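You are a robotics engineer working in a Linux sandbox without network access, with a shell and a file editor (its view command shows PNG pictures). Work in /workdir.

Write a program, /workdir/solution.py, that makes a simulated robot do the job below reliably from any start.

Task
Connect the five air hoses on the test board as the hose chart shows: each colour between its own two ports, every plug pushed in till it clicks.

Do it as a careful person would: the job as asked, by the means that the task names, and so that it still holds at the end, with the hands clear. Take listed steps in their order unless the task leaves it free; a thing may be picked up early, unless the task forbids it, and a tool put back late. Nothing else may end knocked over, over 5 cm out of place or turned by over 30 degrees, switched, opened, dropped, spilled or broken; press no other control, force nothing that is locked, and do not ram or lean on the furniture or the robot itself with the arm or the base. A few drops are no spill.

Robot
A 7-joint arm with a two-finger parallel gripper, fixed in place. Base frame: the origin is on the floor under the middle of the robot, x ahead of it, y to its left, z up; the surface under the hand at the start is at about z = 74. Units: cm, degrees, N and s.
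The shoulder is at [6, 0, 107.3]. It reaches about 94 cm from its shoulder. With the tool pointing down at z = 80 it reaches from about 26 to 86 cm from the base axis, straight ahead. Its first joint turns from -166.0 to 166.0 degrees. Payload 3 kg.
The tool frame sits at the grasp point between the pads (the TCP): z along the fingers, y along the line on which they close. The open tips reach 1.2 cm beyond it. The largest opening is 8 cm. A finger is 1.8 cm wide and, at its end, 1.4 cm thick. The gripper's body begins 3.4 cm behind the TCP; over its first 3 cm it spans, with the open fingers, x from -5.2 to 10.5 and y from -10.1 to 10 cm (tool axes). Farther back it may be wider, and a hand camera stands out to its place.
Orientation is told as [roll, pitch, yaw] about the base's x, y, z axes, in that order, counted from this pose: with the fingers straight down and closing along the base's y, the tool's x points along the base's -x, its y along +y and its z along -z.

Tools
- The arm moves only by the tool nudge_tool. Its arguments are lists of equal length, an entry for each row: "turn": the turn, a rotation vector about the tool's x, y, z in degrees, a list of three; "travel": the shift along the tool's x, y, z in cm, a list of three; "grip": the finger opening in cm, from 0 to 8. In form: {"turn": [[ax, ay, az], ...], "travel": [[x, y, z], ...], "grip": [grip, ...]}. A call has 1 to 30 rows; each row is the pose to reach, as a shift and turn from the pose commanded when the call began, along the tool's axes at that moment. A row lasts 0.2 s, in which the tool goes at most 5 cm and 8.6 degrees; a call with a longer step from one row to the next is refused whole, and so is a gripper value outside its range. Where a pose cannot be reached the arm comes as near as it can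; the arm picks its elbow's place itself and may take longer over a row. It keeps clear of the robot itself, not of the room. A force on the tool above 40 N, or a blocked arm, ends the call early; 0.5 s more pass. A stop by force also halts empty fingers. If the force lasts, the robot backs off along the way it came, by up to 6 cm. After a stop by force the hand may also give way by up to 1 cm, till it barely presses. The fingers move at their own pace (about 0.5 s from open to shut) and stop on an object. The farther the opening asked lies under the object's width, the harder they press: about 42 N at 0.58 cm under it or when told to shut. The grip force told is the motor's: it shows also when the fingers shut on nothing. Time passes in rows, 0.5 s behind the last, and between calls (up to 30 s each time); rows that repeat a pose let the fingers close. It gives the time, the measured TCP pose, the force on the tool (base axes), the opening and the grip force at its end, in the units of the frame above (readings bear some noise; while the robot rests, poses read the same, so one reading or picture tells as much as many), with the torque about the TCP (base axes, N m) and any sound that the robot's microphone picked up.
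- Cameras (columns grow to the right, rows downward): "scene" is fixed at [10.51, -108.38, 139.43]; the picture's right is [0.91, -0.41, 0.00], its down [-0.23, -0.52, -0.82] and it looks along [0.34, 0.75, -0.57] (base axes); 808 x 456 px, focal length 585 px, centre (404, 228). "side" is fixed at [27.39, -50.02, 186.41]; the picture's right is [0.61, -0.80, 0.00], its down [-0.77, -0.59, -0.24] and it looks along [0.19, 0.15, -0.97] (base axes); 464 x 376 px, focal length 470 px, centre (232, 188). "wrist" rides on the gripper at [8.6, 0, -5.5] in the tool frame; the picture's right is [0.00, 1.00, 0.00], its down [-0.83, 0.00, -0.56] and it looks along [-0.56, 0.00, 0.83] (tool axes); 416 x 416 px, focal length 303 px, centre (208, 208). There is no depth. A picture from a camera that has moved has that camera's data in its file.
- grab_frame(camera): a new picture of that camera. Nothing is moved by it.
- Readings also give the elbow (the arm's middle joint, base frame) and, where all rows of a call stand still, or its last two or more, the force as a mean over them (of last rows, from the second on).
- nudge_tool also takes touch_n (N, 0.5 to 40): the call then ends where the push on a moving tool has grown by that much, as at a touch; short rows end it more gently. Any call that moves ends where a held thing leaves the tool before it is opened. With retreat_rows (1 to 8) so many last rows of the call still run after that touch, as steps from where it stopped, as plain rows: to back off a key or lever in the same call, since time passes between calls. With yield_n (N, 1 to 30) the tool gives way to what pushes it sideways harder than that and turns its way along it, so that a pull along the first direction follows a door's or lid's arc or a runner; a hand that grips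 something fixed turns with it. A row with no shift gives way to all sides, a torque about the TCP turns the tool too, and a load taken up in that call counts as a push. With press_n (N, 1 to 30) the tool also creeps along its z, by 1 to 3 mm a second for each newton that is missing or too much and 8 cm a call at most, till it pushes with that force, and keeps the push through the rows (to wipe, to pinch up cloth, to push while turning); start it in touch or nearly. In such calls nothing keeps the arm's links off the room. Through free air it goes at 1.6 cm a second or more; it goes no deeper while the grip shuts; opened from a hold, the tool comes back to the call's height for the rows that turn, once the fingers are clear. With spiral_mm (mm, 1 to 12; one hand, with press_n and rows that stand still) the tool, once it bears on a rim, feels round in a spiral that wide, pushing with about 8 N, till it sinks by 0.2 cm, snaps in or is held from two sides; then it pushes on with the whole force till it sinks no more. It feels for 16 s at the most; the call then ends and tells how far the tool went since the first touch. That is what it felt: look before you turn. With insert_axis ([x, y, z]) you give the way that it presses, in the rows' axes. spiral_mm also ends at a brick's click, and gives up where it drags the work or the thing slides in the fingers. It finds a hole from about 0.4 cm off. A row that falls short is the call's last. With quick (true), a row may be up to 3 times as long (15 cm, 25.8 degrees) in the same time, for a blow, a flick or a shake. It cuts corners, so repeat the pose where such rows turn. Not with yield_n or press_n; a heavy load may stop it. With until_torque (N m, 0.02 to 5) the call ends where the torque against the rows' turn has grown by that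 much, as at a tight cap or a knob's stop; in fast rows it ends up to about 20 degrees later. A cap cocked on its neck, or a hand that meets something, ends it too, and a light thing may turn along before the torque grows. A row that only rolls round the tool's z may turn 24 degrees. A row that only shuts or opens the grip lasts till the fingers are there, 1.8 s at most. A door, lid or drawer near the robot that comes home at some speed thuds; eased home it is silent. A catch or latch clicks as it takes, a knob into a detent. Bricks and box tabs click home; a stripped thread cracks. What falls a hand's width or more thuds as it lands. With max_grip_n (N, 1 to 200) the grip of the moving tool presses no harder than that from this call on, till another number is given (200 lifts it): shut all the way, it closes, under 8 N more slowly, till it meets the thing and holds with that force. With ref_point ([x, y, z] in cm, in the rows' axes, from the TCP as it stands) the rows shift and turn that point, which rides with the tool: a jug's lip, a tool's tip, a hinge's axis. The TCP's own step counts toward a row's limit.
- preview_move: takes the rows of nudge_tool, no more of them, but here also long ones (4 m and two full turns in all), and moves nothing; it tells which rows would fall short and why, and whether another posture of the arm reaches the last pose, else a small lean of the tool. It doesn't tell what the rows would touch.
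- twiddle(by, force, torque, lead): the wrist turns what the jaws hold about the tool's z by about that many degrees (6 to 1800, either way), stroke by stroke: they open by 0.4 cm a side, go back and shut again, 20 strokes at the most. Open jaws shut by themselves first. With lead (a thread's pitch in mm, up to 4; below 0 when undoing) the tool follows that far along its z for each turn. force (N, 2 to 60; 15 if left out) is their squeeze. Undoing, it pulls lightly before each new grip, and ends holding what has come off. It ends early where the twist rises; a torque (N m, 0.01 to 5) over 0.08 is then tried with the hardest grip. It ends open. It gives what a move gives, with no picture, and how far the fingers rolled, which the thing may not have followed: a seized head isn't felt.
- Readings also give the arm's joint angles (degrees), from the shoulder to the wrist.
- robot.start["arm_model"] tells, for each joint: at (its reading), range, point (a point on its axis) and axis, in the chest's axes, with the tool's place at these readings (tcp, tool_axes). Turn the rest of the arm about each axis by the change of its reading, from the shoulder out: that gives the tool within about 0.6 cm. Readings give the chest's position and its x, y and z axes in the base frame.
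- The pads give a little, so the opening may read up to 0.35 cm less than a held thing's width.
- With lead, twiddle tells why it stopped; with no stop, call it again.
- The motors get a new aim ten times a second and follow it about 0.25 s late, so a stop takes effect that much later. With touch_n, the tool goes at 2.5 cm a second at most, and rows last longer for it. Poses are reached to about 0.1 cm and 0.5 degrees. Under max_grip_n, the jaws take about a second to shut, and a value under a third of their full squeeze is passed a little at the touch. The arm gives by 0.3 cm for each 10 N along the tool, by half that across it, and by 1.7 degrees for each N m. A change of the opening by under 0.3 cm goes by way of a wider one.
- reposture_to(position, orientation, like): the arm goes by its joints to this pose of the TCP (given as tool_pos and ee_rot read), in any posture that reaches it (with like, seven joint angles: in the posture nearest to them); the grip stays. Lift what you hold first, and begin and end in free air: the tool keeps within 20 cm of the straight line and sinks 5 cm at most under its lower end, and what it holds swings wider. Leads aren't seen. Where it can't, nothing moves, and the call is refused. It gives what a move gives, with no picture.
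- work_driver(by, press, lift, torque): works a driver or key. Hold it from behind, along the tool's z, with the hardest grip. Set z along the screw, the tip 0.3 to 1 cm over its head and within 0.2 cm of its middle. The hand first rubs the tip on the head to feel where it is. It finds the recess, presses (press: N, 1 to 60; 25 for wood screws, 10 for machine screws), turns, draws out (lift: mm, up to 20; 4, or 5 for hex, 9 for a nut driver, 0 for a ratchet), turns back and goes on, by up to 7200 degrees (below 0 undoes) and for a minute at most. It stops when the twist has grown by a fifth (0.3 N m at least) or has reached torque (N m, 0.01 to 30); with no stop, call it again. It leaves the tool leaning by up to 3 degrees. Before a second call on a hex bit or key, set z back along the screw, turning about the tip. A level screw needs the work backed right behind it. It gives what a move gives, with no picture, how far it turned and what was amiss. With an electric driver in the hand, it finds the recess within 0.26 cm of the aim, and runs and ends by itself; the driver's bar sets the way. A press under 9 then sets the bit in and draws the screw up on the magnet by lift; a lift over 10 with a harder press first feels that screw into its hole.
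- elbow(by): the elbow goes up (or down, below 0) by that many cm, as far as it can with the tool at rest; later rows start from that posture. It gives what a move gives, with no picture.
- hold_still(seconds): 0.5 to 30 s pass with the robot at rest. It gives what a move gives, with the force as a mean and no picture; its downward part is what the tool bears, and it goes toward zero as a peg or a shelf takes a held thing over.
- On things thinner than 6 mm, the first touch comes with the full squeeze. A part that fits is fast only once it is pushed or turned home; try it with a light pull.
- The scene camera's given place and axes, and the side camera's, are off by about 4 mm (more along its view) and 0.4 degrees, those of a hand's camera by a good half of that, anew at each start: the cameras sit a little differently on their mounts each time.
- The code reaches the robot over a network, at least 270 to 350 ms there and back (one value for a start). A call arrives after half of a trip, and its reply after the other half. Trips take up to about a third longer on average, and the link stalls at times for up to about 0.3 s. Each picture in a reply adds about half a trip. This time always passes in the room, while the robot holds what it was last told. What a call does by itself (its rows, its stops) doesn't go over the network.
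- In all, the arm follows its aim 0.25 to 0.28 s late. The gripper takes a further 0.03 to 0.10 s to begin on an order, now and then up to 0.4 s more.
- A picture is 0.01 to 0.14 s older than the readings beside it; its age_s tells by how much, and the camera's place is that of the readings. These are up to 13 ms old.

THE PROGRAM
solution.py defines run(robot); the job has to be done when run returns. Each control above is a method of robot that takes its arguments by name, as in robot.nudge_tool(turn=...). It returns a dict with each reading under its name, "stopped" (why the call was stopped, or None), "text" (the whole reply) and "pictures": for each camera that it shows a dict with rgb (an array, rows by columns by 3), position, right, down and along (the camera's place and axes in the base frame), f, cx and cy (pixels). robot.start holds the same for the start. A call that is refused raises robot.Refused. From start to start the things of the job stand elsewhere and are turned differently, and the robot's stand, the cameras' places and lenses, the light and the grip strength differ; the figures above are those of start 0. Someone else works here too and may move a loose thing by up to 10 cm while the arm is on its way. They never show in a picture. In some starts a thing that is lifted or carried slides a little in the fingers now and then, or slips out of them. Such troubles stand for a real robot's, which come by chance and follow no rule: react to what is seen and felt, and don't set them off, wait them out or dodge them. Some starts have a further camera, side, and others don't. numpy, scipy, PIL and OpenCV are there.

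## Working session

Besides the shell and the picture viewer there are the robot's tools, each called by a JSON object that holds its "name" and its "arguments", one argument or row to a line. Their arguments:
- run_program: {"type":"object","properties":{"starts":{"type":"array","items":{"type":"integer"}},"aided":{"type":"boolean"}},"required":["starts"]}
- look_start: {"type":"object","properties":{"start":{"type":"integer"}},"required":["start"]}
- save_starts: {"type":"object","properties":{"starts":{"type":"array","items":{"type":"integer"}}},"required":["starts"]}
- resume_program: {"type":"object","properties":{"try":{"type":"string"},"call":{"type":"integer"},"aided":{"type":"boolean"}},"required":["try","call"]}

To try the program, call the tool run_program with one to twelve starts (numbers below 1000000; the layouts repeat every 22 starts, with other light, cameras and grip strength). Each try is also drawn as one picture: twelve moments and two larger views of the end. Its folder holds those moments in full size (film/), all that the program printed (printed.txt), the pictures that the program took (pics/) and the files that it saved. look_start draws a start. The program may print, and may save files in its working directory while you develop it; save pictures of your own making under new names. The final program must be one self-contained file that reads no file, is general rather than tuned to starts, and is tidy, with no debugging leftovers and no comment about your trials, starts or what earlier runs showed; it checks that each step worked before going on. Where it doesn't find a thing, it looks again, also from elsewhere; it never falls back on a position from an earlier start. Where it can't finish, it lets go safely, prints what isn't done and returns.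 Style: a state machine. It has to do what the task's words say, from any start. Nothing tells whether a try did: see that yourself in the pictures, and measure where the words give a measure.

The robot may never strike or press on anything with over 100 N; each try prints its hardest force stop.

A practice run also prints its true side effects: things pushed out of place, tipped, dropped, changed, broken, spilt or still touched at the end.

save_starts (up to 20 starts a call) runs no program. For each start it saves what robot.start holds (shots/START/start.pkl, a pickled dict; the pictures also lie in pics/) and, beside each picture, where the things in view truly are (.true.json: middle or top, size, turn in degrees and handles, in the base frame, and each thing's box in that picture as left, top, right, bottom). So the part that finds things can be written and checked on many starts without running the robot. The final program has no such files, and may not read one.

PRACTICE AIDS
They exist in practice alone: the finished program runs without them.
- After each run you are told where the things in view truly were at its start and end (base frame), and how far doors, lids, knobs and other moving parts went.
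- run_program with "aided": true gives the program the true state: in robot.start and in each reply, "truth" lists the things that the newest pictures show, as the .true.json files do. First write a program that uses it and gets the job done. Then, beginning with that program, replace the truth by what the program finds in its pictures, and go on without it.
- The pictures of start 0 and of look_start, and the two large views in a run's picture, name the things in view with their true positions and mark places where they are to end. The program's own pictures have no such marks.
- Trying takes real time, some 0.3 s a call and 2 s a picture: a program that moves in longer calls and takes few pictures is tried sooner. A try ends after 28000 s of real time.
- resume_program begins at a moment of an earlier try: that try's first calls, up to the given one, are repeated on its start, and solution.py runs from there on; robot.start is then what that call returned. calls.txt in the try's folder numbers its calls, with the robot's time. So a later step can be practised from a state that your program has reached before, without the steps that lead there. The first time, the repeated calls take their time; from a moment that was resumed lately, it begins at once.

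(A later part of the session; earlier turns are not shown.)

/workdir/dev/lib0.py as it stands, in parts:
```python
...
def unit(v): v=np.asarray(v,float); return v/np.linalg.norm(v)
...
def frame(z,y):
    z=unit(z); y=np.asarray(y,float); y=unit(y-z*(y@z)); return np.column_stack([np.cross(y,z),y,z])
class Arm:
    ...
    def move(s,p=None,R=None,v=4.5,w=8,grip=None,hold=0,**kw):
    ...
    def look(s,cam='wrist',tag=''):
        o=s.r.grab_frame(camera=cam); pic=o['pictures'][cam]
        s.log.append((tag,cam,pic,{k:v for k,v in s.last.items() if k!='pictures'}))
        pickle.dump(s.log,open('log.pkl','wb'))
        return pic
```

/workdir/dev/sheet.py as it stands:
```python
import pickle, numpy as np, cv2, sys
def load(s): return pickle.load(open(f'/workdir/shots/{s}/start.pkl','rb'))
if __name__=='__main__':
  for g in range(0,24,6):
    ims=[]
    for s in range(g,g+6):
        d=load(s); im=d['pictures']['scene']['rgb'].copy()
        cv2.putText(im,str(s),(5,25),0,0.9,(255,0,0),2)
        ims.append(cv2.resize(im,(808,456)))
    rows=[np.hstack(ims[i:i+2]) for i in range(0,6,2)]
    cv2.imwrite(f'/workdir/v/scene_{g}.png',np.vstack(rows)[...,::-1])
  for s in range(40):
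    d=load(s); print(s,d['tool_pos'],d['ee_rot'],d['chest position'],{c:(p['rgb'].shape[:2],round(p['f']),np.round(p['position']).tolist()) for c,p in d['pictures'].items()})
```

```bash
cd /workdir; ls runs/003_start0 runs/003_start0/pics runs/003_start0/film; cat runs/003_start0/calls.txt | head -5; cat > dev/mont.py <<'E'
import sys,cv2,numpy as np,glob,os
def mont(files,out,cols=4,scale=1.0,labels=None):
    ims=[]
    for i,f in enumerate(files):
        im=cv2.imread(f) if isinstance(f,str) else f.copy()
        im=cv2.resize(im,None,fx=scale,fy=scale,interpolation=cv2.INTER_CUBIC if scale>1 else cv2.INTER_AREA)
        l=labels[i] if labels else (os.path.basename(f)[:-4] if isinstance(f,str) else str(i))
        cv2.putText(im,l,(3,14),0,0.5,(255,255,255),3); cv2.putText(im,l,(3,14),0,0.5,(0,0,200),1); ims.append(im)
    h=max(i.shape[0] for i in ims); w=max(i.shape[1] for i in ims)
    rows=(len(ims)+cols-1)//cols; M=np.zeros((rows*h,cols*w,3),np.uint8)
    for k,i in enumerate(ims): M[k//cols*h:k//cols*h+i.shape[0],k%cols*w:k%cols*w+i.shape[1]]=i
    cv2.imwrite(out,M)
if __name__=='__main__':
    mont(sys.argv[3:],'/workdir/v/a.png',int(sys.argv[1]),float(sys.argv[2]))
E
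python3 dev/mont.py 4 1 runs/003_start0/pics/*wrist.png
```

```text
runs/003_start0:
calls.txt
film
film.png
log.pkl
pics
printed.txt
solution.py

runs/003_start0/film:
00_0s.png
01_5s.png
02_5s.png
03_11s.png
04_11s.png
05_17s.png
06_17s.png
07_23s.png
08_23s.png
09_29s.png
10_29s.png
11_29s.png

runs/003_start0/pics:
000_scene.json
000_scene.png
000_side.json
000_side.png
000_wrist.json
000_wrist.png
003_wrist.json
003_wrist.png
006_wrist.json
006_wrist.png
008_wrist.json
008_wrist.png
010_wrist.json
010_wrist.png
013_wrist.json
013_wrist.png
015_wrist.json
015_wrist.png
018_wrist.json
018_wrist.png
020_wrist.json
020_wrist.png
023_wrist.json
023_wrist.png
025_wrist.json
025_wrist.png
027_wrist.json
027_wrist.png
1 1.1 s nudge_tool
2 2.8 s nudge_tool
3 3.1 s grab_frame
4 5.1 s nudge_tool
5 5.4 s grab_frame
```

View /workdir/v/a.png

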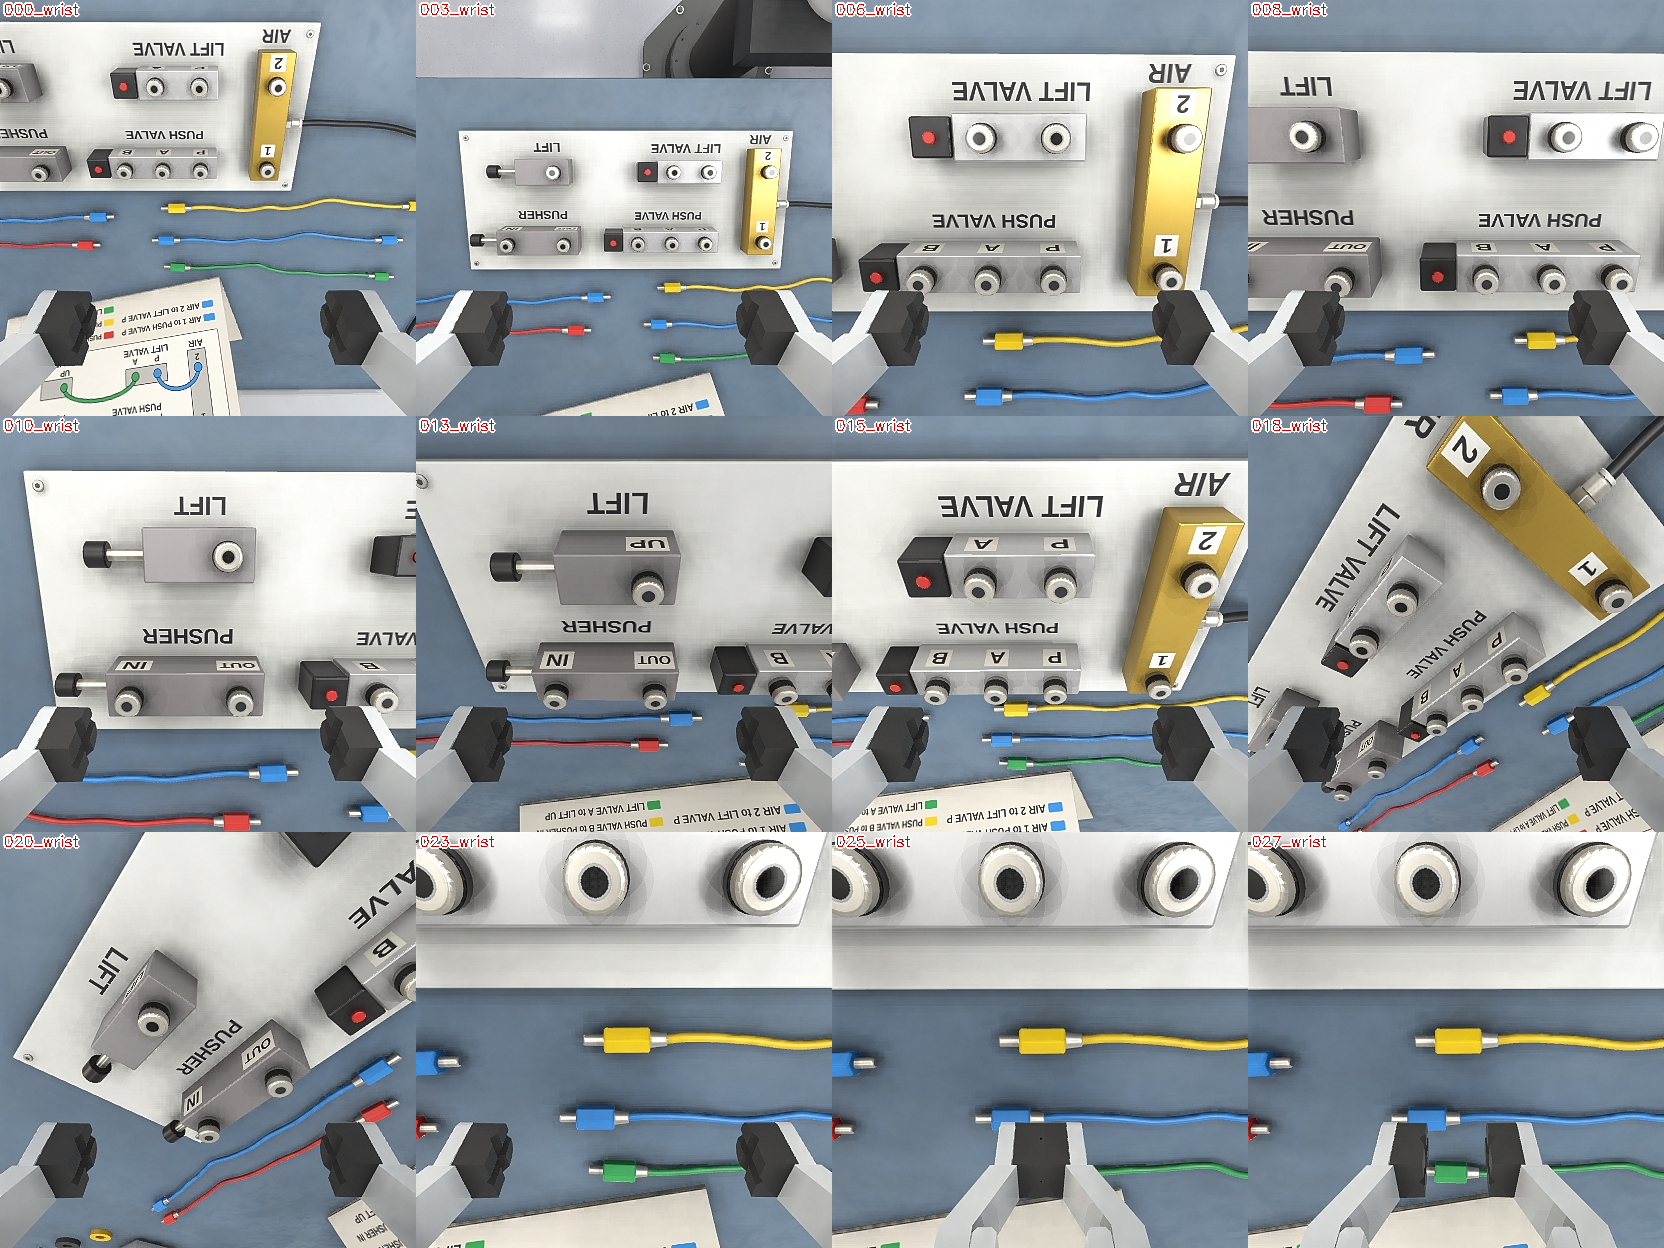

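```bash
cd /workdir; python3 - <<'E'
import cv2,numpy as np
from dev.mont import mont
a=cv2.imread('runs/003_start0/pics/023_wrist.png'); b=cv2.imread('runs/003_start0/pics/027_wrist.png'); c=cv2.imread('runs/003_start0/pics/015_wrist.png')
g=lambda i:(255*(i/255.)**0.5).astype(np.uint8)
mont([a[180:280,140:280],g(a[280:380,0:140]),g(b[280:380,140:280]),a[0:100,110:250],c[120:220,110:250],g(a[280:380,276:416])],'v/a.png',3,4)
E
cat runs/003_start0/pics/023_wrist.json
```

```text
{"position": [40.59, -22.67, 87.67], "right": [0.0011, 1.0, -0.0021], "down": [0.8265, 0.0002, 0.563], "along": [0.563, -0.0023, -0.8265], "f": 302.7, "cx": 208.0, "cy": 208.0, "age_s": 0.035}
```

View /workdir/v/a.png

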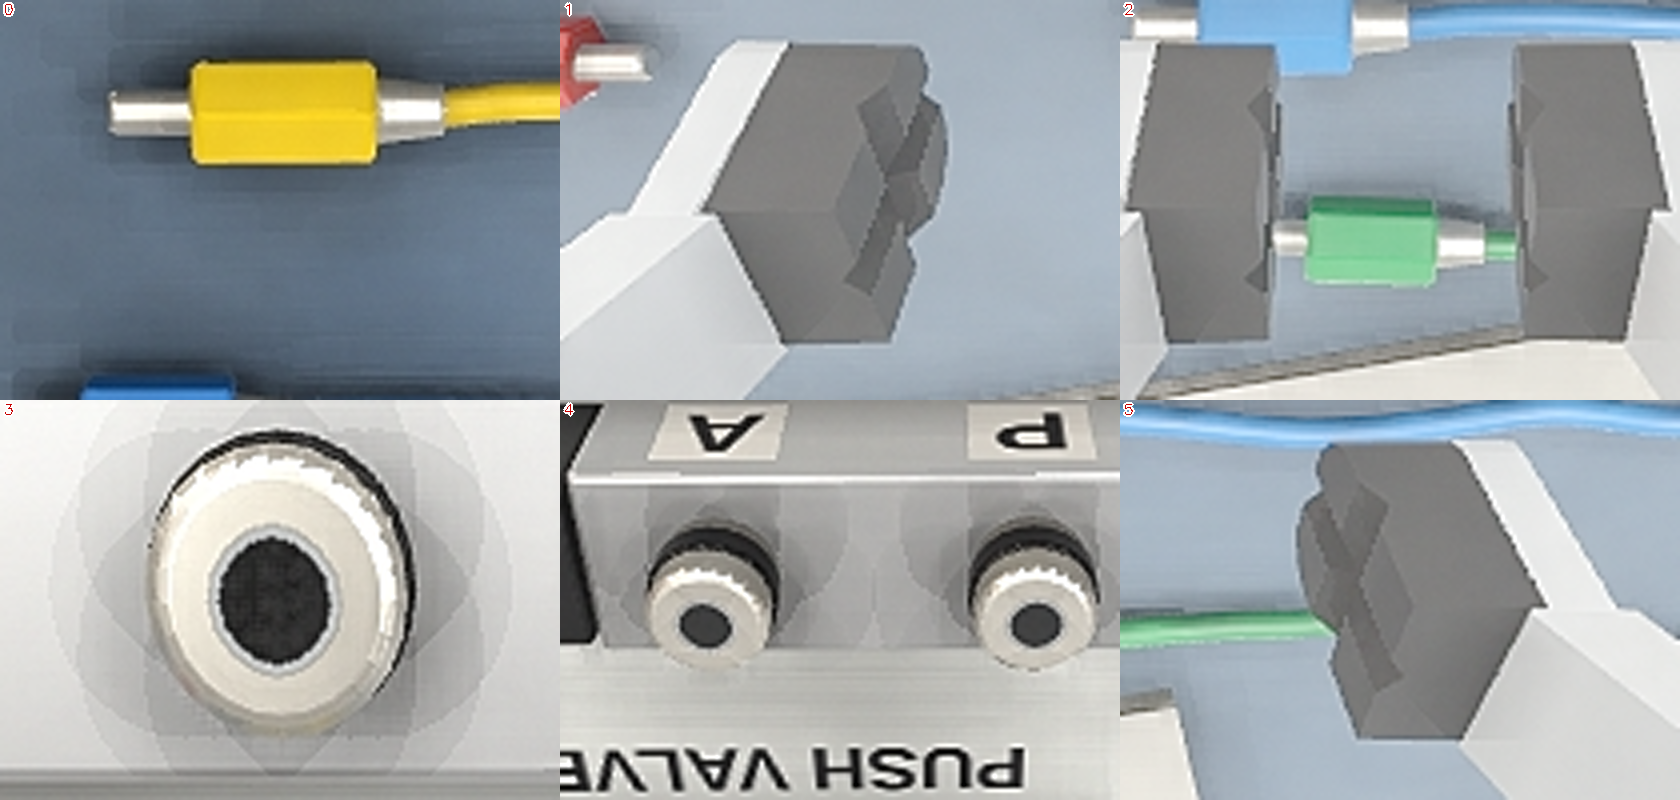

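```bash
cd /workdir; cat > dev/ba0.py <<'E'
import pickle,numpy as np,cv2,sys
from scipy.optimize import least_squares
from scipy.spatial.transform import Rotation as Rot
from mont import mont
log=pickle.load(open('/workdir/runs/003_start0/log.pkl','rb'))
def cam(p): return np.array(p['position']),np.column_stack([p['right'],p['down'],p['along']])
def proj(p,X,e=np.zeros(6)):
    c,C=cam(p); c=c+C@e[:3]; C=C@Rot.from_rotvec(e[3:]).as_matrix()
    q=(X-c)@C; return q[...,:2]/q[...,2:]*p['f']+[p['cx'],p['cy']]
def discs(rgb):
    g=cv2.cvtColor(rgb,cv2.COLOR_RGB2GRAY); out=[]
    n,l,st,ce=cv2.connectedComponentsWithStats((g<125).astype(np.uint8))
    for i in range(1,n):
        x,y,w,h,a=st[i]
        if 12<a<900 and a/(w*h)>0.68 and 0.55<w/h<1.8 and x>3 and y>3 and x+w<412 and y+h<412:
            sub=g[y-2:y+h+2,x-2:x+w+2].astype(float); lo=np.percentile(sub,10); hi=np.percentile(sub,75)
            W=np.clip((hi-15-sub)/(hi-15-lo),0,1); yy,xx=np.mgrid[y-2:y+h+2,x-2:x+w+2]
            out.append(((W*xx).sum()/W.sum()+.5,(W*yy).sum()/W.sum()+.5,W.sum()))
    return np.array(out)
# initial by hand from pic 'all'
pix=dict(AIR1=(765-416,243),AIR2=(770-416,172),PP=(706-416,244),PA=(672-416,244),PB=(638-416,244),LP=(709-416,172),LA=(674-416,172),OUT=(563-416,245),IN=(507-416,245),UP=(552-416,172))
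p=log[0][2]; c,C=cam(p); X=[]
for k,(u,v) in pix.items():
    d=C@[(u-208)/p['f'],(v-208)/p['f'],1]; X.append(c+d*(78.7-c[2])/d[2])
X=np.array(X); e=np.zeros(6)
D=[discs(l[2]['rgb']) for l in log[:9]]
for it,th in enumerate([14,8,4,2]):
    obs=[]
    for i,l in enumerate(log[:9]):
        P=proj(l[2],X,e)
        for j in range(10):
            d=np.linalg.norm(D[i][:,:2]-P[j],axis=1)
            if d.min()<th: obs.append((i,j,D[i][d.argmin()]))
    f=lambda v:np.concatenate([proj(log[i][2],v[6:].reshape(-1,3)[j],v[:6])-o[:2] for i,j,o in obs]+[v[:3]*0.5,v[3:6]*30])
    r=least_squares(f,np.r_[e,X.ravel()],loss='soft_l1',f_scale=0.5); e=r.x[:6]; X=r.x[6:].reshape(-1,3)
    print(len(obs),np.sqrt(np.mean(r.fun**2)),np.round(e[:3],3),np.round(np.degrees(e[3:]),3))
for j,k in enumerate(pix): print(k,np.round(X[j],2),sum(o[1]==j for o in obs),np.round([2*np.sqrt(o[2][2]/np.pi/abs((X[j]-cam(log[o[0]][2])[0])[2]/((X[j]-cam(log[o[0]][2])[0])@cam(log[o[0]][2])[1][:,2])))*((X[j]-cam(log[o[0]][2])[0])@cam(log[o[0]][2])[1][:,2])/302.7 for o in obs if o[1]==j],2))
def tri(name,O):
    r=least_squares(lambda x:np.concatenate([proj(log[i][2],x,e)-np.array(uv) for i,uv in O]),[37,-30,75]); print(name,np.round(r.x,2),np.round(r.fun,1))
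tri('btnL',[(0,(647-416,172.5)),(1,(928-832,138)),(2,(1509-1248,136)),(5,(923-832,582-416)),(6,(1342-1248,665-416))])
tri('btnP',[(0,(613-416,243)),(1,(876-832,277)),(2,(1437-1248,277)),(3,(331,695-416)),(4,(738-416,687-416)),(5,(896-832,687-416)),(7,(358,1016-832))])
tri('screwLiftNear',[(0,(465-416,138)),(3,(38,486-416)),(4,(421-416,481-416)),(7,(28,1057-832))])
tri('screwAirNear',[(0,(785-416,139)),(1,(1221-832,70))])
def onz(i,uv,z):
    c,C=cam(log[i][2]); c=c+C@e[:3]; C=C@Rot.from_rotvec(e[3:]).as_matrix(); d=C@[(uv[0]-208)/302.7,(uv[1]-208)/302.7,1]; return np.round(c+d*(z-c[2])/d[2],2)
tri('cornerLiftNear',[(0,(459-416,131)),(3,(23,471-416)),(7,(14,1056-832))])
for uv in [(459-416,131),(793-416,131),(779-416,268),(471-416,268)]: print(onz(0,uv,74.8))
E
cd dev; python3 ba0.py
```

```text
40 0.18046053447754817 [-0.084  0.13  -0.216] [0.273 0.268 0.077]
40 0.18046053447754817 [-0.084  0.13  -0.216] [0.273 0.268 0.077]
40 0.18046053447754817 [-0.084  0.13  -0.216] [0.273 0.268 0.077]
40 0.18046053447754817 [-0.084  0.13  -0.216] [0.273 0.268 0.077]
AIR1 [ 41.57 -10.97  78.84] 4 [0.74 0.69 0.71 0.67]
AIR2 [ 32.07 -10.97  78.83] 2 [0.7  0.67]
PP [ 41.58 -18.99  79.22] 6 [0.73 0.67 0.71 0.68 0.68 0.63]
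PA [ 41.56 -23.49  79.23] 5 [0.7  0.67 0.68 0.69 0.67]
PB [ 41.56 -27.98  79.24] 5 [0.68 0.67 0.71 0.7  0.68]
LP [ 32.07 -18.99  79.21] 4 [0.72 0.68 0.67 0.67]
LA [ 32.07 -23.49  79.22] 4 [0.72 0.7  0.67 0.69]
OUT [ 41.57 -37.79  79.63] 4 [0.72 0.67 0.68 0.69]
IN [ 41.59 -45.21  79.6 ] 2 [0.69 0.69]
UP [ 32.07 -38.79  79.64] 4 [0.71 0.68 0.67 0.68]
btnL [ 32.04 -26.81  78.14] [ 0.5 -0.2  0.8 -0.7 -0.4  0.6 -0.5 -0.2  0.2  0.5]
btnP [ 41.55 -31.3   78.09] [ 0.2  0.3  0.8  0.3  0.6 -0.5  0.   0.  -0.3  0.  -0.9  0.4 -0.4  0.2]
screwLiftNear [ 27.56 -51.53  74.76] [ 0.7  0.2  0.5 -0.  -0.6 -0.2  0.3  0.5]
screwAirNear [27.72 -8.06 75.77] [ 0.4  0.1 -0.2 -0.1]
cornerLiftNear [ 26.56 -52.65  74.35] [-0.6 -0.1  0.4  0.3 -0.3 -0. ]
[ 26.6  -52.34  74.8 ]
[26.58 -6.6  74.8 ]
[46.36 -6.8  74.8 ]
[ 46.24 -52.39  74.8 ]
```

```bash
cd /workdir
cat > dev/ortho.py <<'E'
import numpy as np,cv2
from sheet import load
from mont import mont
def ortho(p,z=74.6,x0=-40,x1=110,y0=-95,y1=100,s=2):
    xs=np.arange(x1,x0,-1/s); ys=np.arange(y1,y0,-1/s); Y,X=np.meshgrid(ys,xs)
    P=np.stack([X,Y,np.full_like(X,z)],-1)-p['position']; d=np.maximum(P@p['along'],1e-3)
    u=(P@p['right']/d*p['f']+p['cx']-.5).astype('f4'); v=(P@p['down']/d*p['f']+p['cy']-.5).astype('f4')
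    im=cv2.remap(p['rgb'],u,v,cv2.INTER_LINEAR)
    cv2.circle(im,(int(y1*s),int((x1-6)*s)),5,(255,0,0),-1)
    for r in (30,60): cv2.circle(im,(int(y1*s),int((x1-6)*s)),r*s,(255,0,0),1)
    return im
if __name__=='__main__':
    mont([ortho(load(s)['pictures']['scene'])[...,::-1] for s in range(20)],'/workdir/v/a.png',4,1)
E
cd dev; python3 ortho.py
```

```text
(no output)
```

View /workdir/v/a.png

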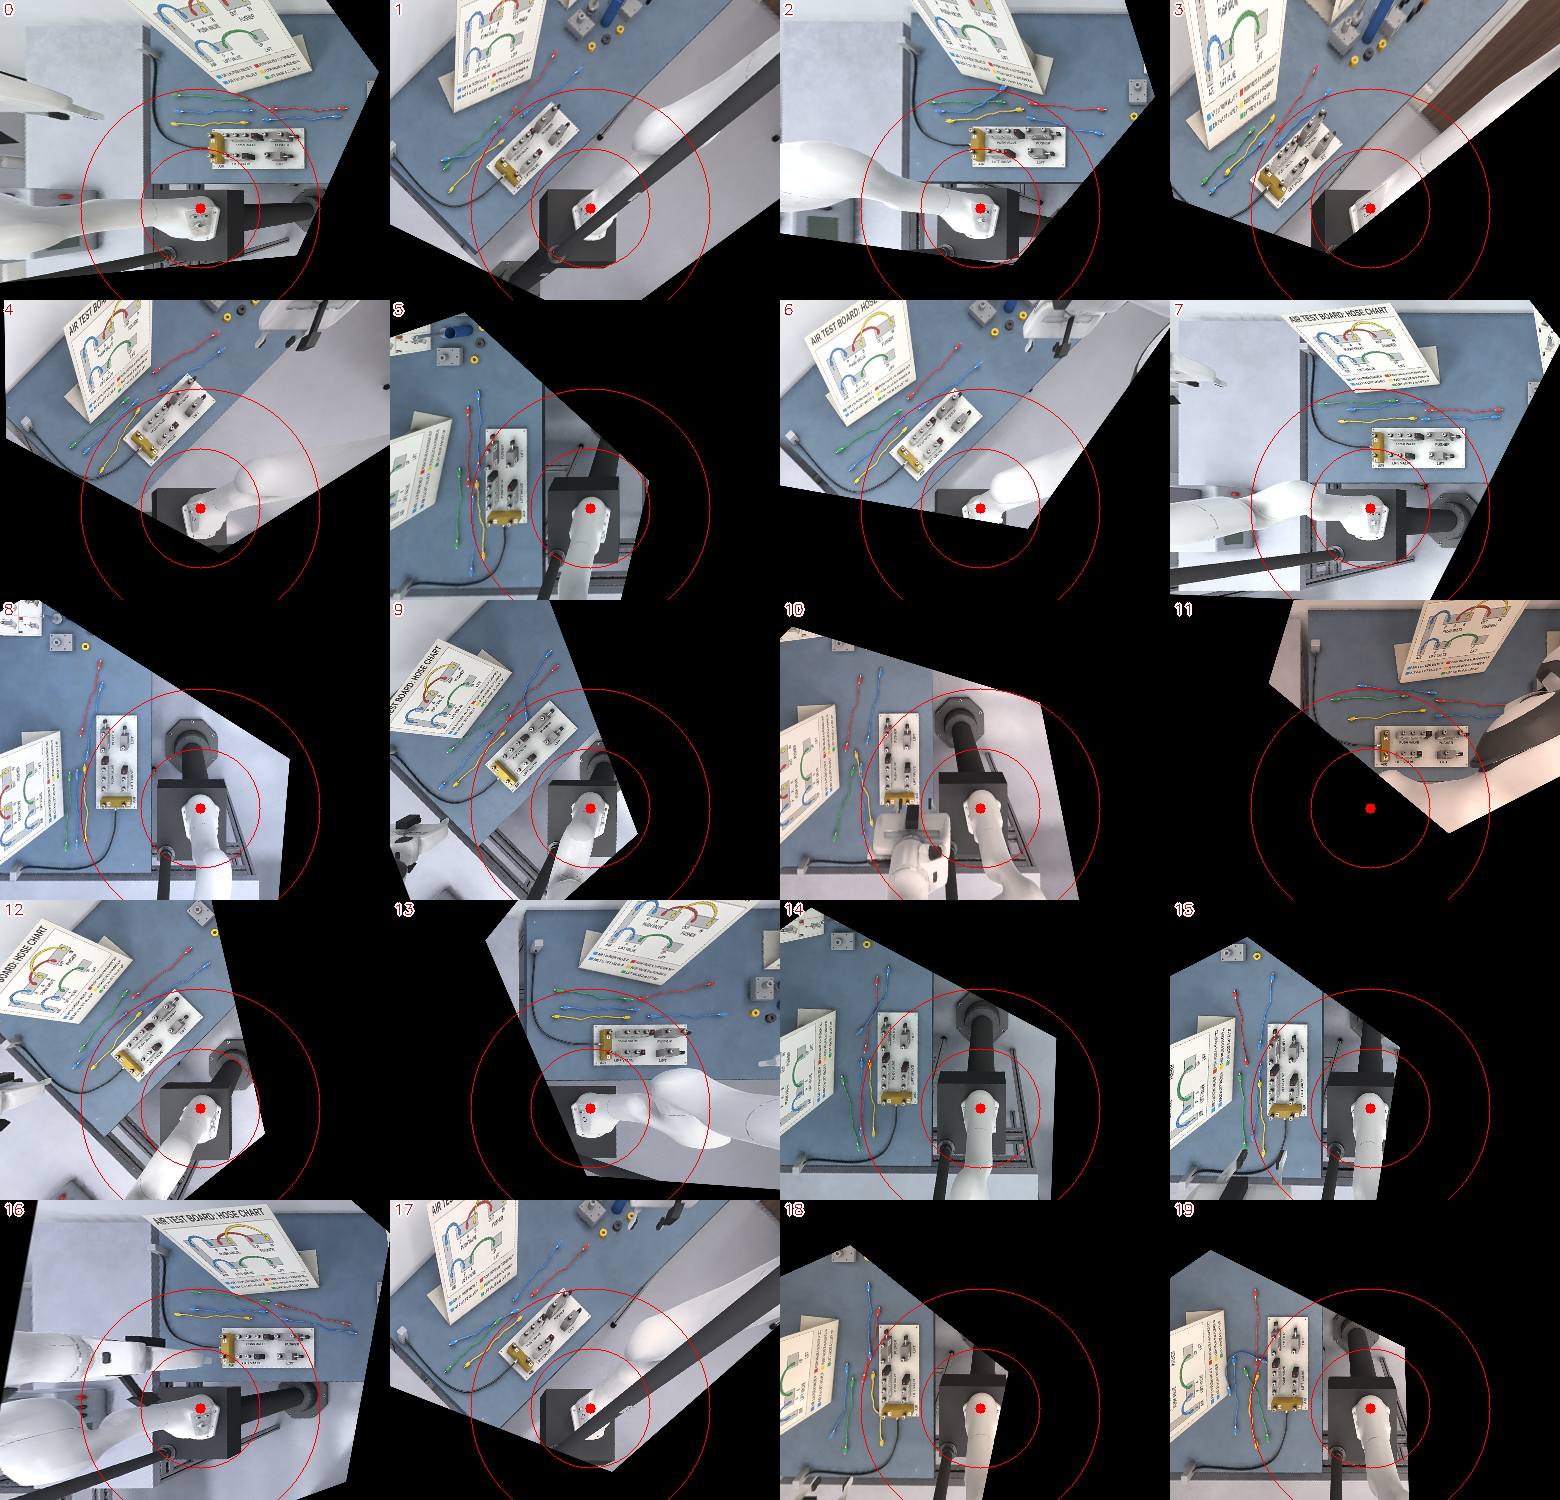

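```bash
cd /workdir; cat > solution.py <<'E'
import sys; sys.path.insert(0,'/workdir/dev')
from lib0 import *
def run(robot):
    a=Arm(robot)
    a.move([40,-62,95],grip=2)
    for sgn in (1,-1):
        for tilt in (0,20,30,35,40,45,50,60):
            t=np.radians(tilt)
            R=frame([np.sin(t),0,-np.cos(t)],[0,sgn,0.001]) if sgn>0 else frame([np.sin(t),0,-np.cos(t)],[0.001,sgn,0])
            if sgn<0 and tilt==0: a.move([40,-64,92],frame([0,0,-1],[1,0,0]),verbose=False)
            a.move([40,-64,85],R,verbose=False)
            a.move([40,-64,77.5 if tilt<30 or sgn<0 and tilt<50 else 83],verbose=False)
            o=a.move([40,-64,74],v=0.3,touch_n=2,verbose=False)
            print(sgn,tilt,'h',round(o['tool_pos'][2]-74,2),o['ft_force'],o['moment'],o['stopped'])
            a.move([40,-64,85],verbose=False)
    for k,R in enumerate([frame([0,0,-1],[0.41,0.91,0]),frame([0,0,-1],[0.91,-0.41,0])]):
        a.move([30,-66,100],frame([0,0,-1],[1,0,0]),verbose=False)
        a.move([24,-76,108],R); a.look('scene')
E
```

```text
(no output)
```

{"name": "run_program", "arguments": {
  "starts": [0]
}}

```text
start 0: the program ran to its end; ended at 145 s after 72 calls; force stops 0; side effects: none; picture: runs/004_start0/film.png
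truly, at the start (base frame, cm): blue air hose middle [51.7, -51.4, 74.4]; blue hose plug middle [51.0, -34.0, 74.6], turned 2.0 degrees; blue hose plug middle [52.4, -68.8, 74.6], turned 2.0 degrees; blue air hose middle [55.5, -7.2, 74.4]; blue hose plug middle [55.5, 10.2, 74.6], turned 0.0 degrees; blue hose plug middle [55.5, -24.6, 74.6], turned 0.0 degrees; red air hose middle [56.4, -54.5, 74.4]; red hose plug middle [56.4, -37.1, 74.6], turned 0.0 degrees; red hose plug middle [56.4, -71.9, 74.6], turned 0.0 degrees; yellow air hose middle [49.3, -5.3, 74.4]; yellow hose plug middle [49.1, 12.1, 74.6], turned 1.0 degrees; yellow hose plug middle [49.5, -22.7, 74.6], turned 1.0 degrees; green air hose middle [62.4, -5.8, 74.4]; green hose plug middle [63.6, 11.5, 74.6], turned -4.0 degrees; green hose plug middle [61.3, -23.2, 74.6], turned -4.0 degrees
truly, at the end (base frame, cm): blue air hose middle [51.7, -51.4, 74.4]; blue hose plug middle [51.0, -34.0, 74.6], turned 2.0 degrees; blue hose plug middle [52.4, -68.8, 74.6], turned 2.0 degrees; blue air hose middle [55.5, -7.2, 74.4]; blue hose plug middle [55.5, 10.2, 74.6], turned 0.0 degrees; blue hose plug middle [55.5, -24.6, 74.6], turned 0.0 degrees; red air hose middle [56.4, -54.5, 74.4]; red hose plug middle [56.4, -37.1, 74.6], turned 0.0 degrees; red hose plug middle [56.4, -71.9, 74.6], turned 0.0 degrees; yellow air hose middle [49.3, -5.3, 74.4]; yellow hose plug middle [49.1, 12.1, 74.6], turned 1.0 degrees; yellow hose plug middle [49.5, -22.7, 74.6], turned 1.0 degrees; green air hose middle [62.4, -5.8, 74.4]; green hose plug middle [63.6, 11.5, 74.6], turned -4.0 degrees; green hose plug middle [61.3, -23.2, 74.6], turned -4.0 degrees; buffer ring middle [52.0, -86.5, 74.4], turned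 -90.0 degrees
line, as far along as the tool got
1 45 h 3.3 [0.0, 0.3, 1.4] [0.0, 0.06, -0.05] stopped in row 21: the force on the tool changed by as much as was asked; the commanded pose now lies on the row's line, as far along as the tool got
1 50 h 4.17 [-0.3, 0.4, 1.0] [0.04, 0.08, -0.02] stopped in row 18: the force on the tool changed by as much as was asked; the commanded pose now lies on the row's line, as far along as the tool got
1 60 h 5.94 [0.3, 0.2, -0.2] [-0.04, 0.03, 0.0] stopped in row 12: the force on the tool changed by as much as was asked; the commanded pose now lies on the row's line, as far along as the tool got
-1 0 h 1.21 [-1.0, 0.6, 0.6] [0.0, 0.02, 0.03] stopped in row 10: the force on the tool changed by as much as was asked; the commanded pose now lies on the row's line, as far along as the tool got
-1 20 h 1.46 [-1.3, -0.1, 1.0] [-0.01, 0.05, 0.02] stopped in row 9: the force on the tool changed by as much as was asked; the commanded pose now lies on the row's line, as far along as the tool got
-1 30 h 1.53 [0.6, 0.2, 0.2] [-0.01, 0.0, -0.01] stopped in row 9: the force on the tool changed by as much as was asked; the commanded pose now lies on the row's line, as far along as the tool got
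-1 35 h 1.52 [-1.2, -0.3, 0.7] [-0.01, 0.03, 0.02] stopped in row 9: the force on the tool changed by as much as was asked; the commanded pose now lies on the row's line, as far along as the tool got
-1 40 h 1.53 [-0.1, 0.8, 0.5] [0.02, -0.02, 0.02] stopped in row 9: the force on the tool changed by as much as was asked; the commanded pose now lies on the row's line, as far along as the tool got
-1 45 h 1.5 [0.1, -0.2, 0.2] [-0.01, -0.05, -0.02] stopped in row 9: the force on the tool changed by as much as was asked; the commanded pose now lies on the row's line, as far along as the tool got
-1 50 h 1.48 [0.6, 0.4, -1.1] [0.0, 0.0, -0.01] stopped in row 27: the force on the tool changed by as much as was asked; the commanded pose now lies on the row's line, as far along as the tool got
-1 60 h 2.2 [-1.0, -0.4, 0.9] [-0.01, -0.01, 0.01] stopped in row 25: the force on the tool changed by as much as was asked; the commanded pose now lies on the row's line, as far along as the tool got
t 139.6 err [ 0.27  0.53 -0.57] [ 0.18 -0.53 -3.44] F [0.2, 0.0, -0.3] w 1.94 stop None q [-72.5, 59.3, -14.8, 26.1, 13.3, 95.4, -51.2] []
t 144.8 err [ 0.21  0.5  -0.59] [ 0.05 -0.13 -3.35] F [-0.1, -0.2, -0.1] w 1.94 stop None q [-71.1, 59.2, -19.3, 26.9, 16.7, 95.1, 38.0] []
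```

```bash
cd /workdir; cut -c1-70 runs/004_start0/printed.txt | head -8; ls runs/004_start0/pics; python3 dev/mont.py 2 1 runs/004_start0/pics/0[5-9]*scene.png runs/004_start0/film/04* runs/004_start0/film/09*
```

```text
t 2.9 err [ 0.03  0.   -0.03] [ 0.2  0.1 -0. ] F [0.7, -0.5, 0.6] w 1.
1 0 h 1.22 [0.3, 0.3, 2.0] [-0.01, 0.04, -0.01] stopped in row 10: the
1 20 h 1.47 [0.1, -0.6, 0.2] [0.04, -0.01, 0.0] stopped in row 9: the 
1 30 h 1.51 [-0.3, 0.2, -0.1] [0.02, -0.01, 0.01] stopped in row 27: t
1 35 h 1.5 [-0.8, 0.4, 2.1] [-0.04, 0.04, -0.03] stopped in row 27: th
1 40 h 2.38 [0.2, 0.7, -0.3] [-0.03, 0.09, -0.05] stopped in row 24: t
1 45 h 3.3 [0.0, 0.3, 1.4] [0.0, 0.06, -0.05] stopped in row 21: the f
1 50 h 4.17 [-0.3, 0.4, 1.0] [0.04, 0.08, -0.02] stopped in row 18: th
000_scene.json
000_scene.png
000_side.json
000_side.png
000_wrist.json
000_wrist.png
088_scene.json
088_scene.png
091_scene.json
091_scene.png
```

View /workdir/v/a.png

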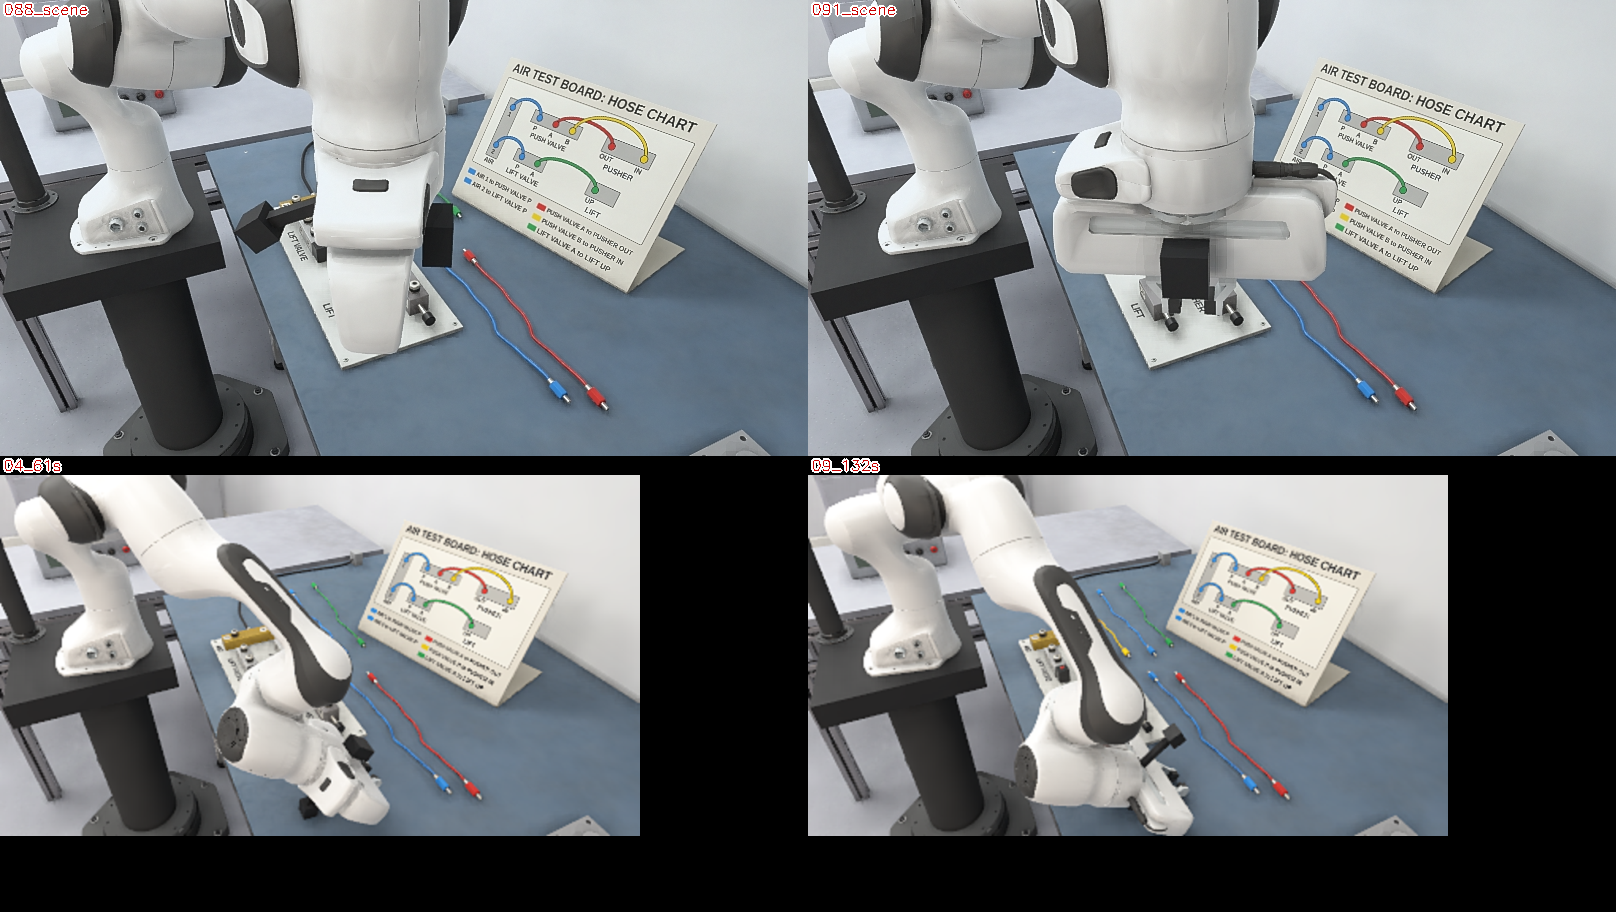

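```bash
cd /workdir
cat > solution.py <<'E'
import sys; sys.path.insert(0,'/workdir/dev')
from lib0 import *
TH=np.radians(40); UP=np.array([0,0,1.])
def tool(a,n,th=TH):
    a=unit(a); n=unit(n-a*(a@n)); z=a*np.cos(th)-n*np.sin(th); x=a*np.sin(th)+n*np.cos(th)
    return np.column_stack([x,np.cross(z,x),z])
def run(robot):
    A=Arm(robot)
    c=np.array([49.1,12.1,74.65]); a=np.array([-0.01,1,0])
    R=tool(a,UP); g=c+UP*0.95-a*0.2
    A.move([45,5,95],frame([0,0,-1],[1,0.3,0]),grip=3.5)
    A.move(g+UP*6,R); A.look()
    A.move(g,v=2); A.look()
    A.move(grip=0,hold=4); A.look(); print(A.last['text'])
    A.move(g+UP*12,v=3); A.look(); A.look('scene')
    A.move(g+UP*30,v=3); A.look(); A.look('scene')
    R=tool(-UP,a)
    A.move(g+UP*30,R); A.look(); A.look('scene')
    A.move([45,-8,100],tool(-UP,np.array([1.,0,0]))); A.look(); A.look('scene')
    port=np.array([41.57,-10.98,78.83]); h=np.array([1.,0,0])
    A.move(port+UP*4+h*0.95); A.look(); A.look('scene'); A.look('side')
E
```

```text
(no output)
```

{"name": "run_program", "arguments": {
  "starts": [0]
}}

```text
start 0: the program ran to its end; ended at 27 s after 23 calls; force stops 0; side effects: test hose3 a is still touched; picture: runs/005_start0/film.png
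truly, at the start (base frame, cm): blue air hose middle [51.7, -51.4, 74.4]; blue hose plug middle [51.0, -34.0, 74.6], turned 2.0 degrees; blue hose plug middle [52.4, -68.8, 74.6], turned 2.0 degrees; blue air hose middle [55.5, -7.2, 74.4]; blue hose plug middle [55.5, 10.2, 74.6], turned 0.0 degrees; blue hose plug middle [55.5, -24.6, 74.6], turned 0.0 degrees; red air hose middle [56.4, -54.5, 74.4]; red hose plug middle [56.4, -37.1, 74.6], turned 0.0 degrees; red hose plug middle [56.4, -71.9, 74.6], turned 0.0 degrees; yellow air hose middle [49.3, -5.3, 74.4]; yellow hose plug middle [49.1, 12.1, 74.6], turned 1.0 degrees; yellow hose plug middle [49.5, -22.7, 74.6], turned 1.0 degrees; green air hose middle [62.4, -5.8, 74.4]; green hose plug middle [63.6, 11.5, 74.6], turned -4.0 degrees; green hose plug middle [61.3, -23.2, 74.6], turned -4.0 degrees
truly, at the end (base frame, cm): blue air hose middle [51.7, -51.4, 74.4]; blue hose plug middle [51.0, -34.0, 74.6], turned 2.0 degrees; blue hose plug middle [52.4, -68.8, 74.6], turned 2.0 degrees; blue air hose middle [55.5, -7.2, 74.4]; blue hose plug middle [55.5, -24.6, 74.6], turned 0.0 degrees; red air hose middle [56.4, -54.5, 74.4]; red hose plug middle [56.4, -37.1, 74.6], turned 0.0 degrees; red hose plug middle [56.4, -71.9, 74.6], turned 0.0 degrees; yellow air hose middle [34.7, -6.1, 81.7]; yellow hose plug middle [41.6, -11.0, 82.7], turned -149.0 degrees; yellow hose plug middle [39.5, 3.4, 74.9], turned 126.0 degrees; green air hose middle [62.4, -5.8, 74.4]; green hose plug middle [61.3, -23.2, 74.6], turned -4.0 degrees; hose chart middle [78.9, -33.7, 87.3], turned -74.0 degrees
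t 2.9 err [0.01 0.11 0.  ] [ 0.07  0.12 -0.2 ] F [0.6, -0.5, 0.1] w 3.47 stop None q [-25.2, -18.1, 34.4, 155.1, 15.5, 41.2, 69.6] []
t 5.1 err [ 0.08 -0.02 -0.02] [ 0.   -0.19 -0.  ] F [0.8, 0.7, 0.8] w 3.47 stop None q [-28.3, 22.7, 29.7, 140.8, 66.9, 43.1, 28.9] []
t 7.1 err [ 0.04  0.   -0.  ] [ 0.   -0.19 -0.  ] F [0.1, -0.7, 0.5] w 3.47 stop None q [-26.7, 33.7, 27.9, 136.7, 68.6, 37.8, 22.3] []
t 9.6 err [ 0.03 -0.01 -0.04] [-0.1   0.06 -0.1 ] F [0.7, -0.3, -0.5] w 1.36 stop None q [-26.5, 33.8, 27.8, 136.6, 68.3, 37.8, 22.8] []
time: 9.6
tool_pos: [49.13, 11.89, 75.56]
ee_rot: [-0.1, 49.9, -89.6]
ft_force: [0.7, -0.3, -0.5]
mean force: [0.2, 0.3, 0.43]
moment: [-0.04, 0.03, -0.01]
gripper_width: 1.36
grip_force: 41.9
joint angles: [-26.5, 33.8, 27.8, 136.6, 68.3, 37.8, 22.8]
elbow: [29.09, -7.18, 129.57]
joints allow a turn about the tool's z of: [100.0, -320.0]
chest position: [-0.0, -0.01, 107.31]
chest axes: [[1.0, 0.0, 0.0], [0.0, 1.0, 0.0], [0.0, 0.0, 1.0]]
t 11.7 err [-0.15 -0.01  0.04] [-0.1   0.13 -0.02] F [-1.2, 0.4, 0.1] w 1.36 stop None q [-28.6, 11.0, 29.9, 143.8, 65.6, 50.2, 35.8] []
t 14.7 err [-0.06 -0.03 -0.03] [-0.1   0.13 -0.02] F [0.6, 0.3, -0.9] w 1.36 stop None q [-29.0, -15.1, 25.7, 141.5, 60.2, 73.0, 54.9] []
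t 19.0 err [ 0.01 -0.03 -0.04] [ 0.   -0.15 -0.14] F [0.3, 0.0, -0.6] w 1.36 stop None q [-56.7, -38.1, 77.7, 131.1, -1.7, 69.3, 104.5] []
t 23.2 err [ 0.01  0.02 -0.05] [ 0.15 -0.2  -0.13] F [-0.2, 0.4, -0.2] w 1.36 stop None q [-113.0, -80.0, 80.3, 118.4, 42.2, 116.0, 118.1] []
t 25.7 err [-0.11 -0.06 -0.02] [-0.  -0.1  0. ] F [-0.2, -0.3, 0.0] w 1.36 stop None q [-114.2, -88.3, 98.3, 125.8, 58.8, 102.3, 118.4] []
```

```bash
cd /workdir; python3 - <<'E'
import glob,cv2,numpy as np
from dev.mont import mont
d='runs/005_start0/pics/'
mont(sorted(glob.glob(d+'*wrist.png'))[1:],'v/a.png',4,1)
mont([cv2.imread(f)[0:330,150:650] for f in sorted(glob.glob(d+'*scene.png'))[1:]],'v/b.png',3,1)
E
```

```text
(no output)
```

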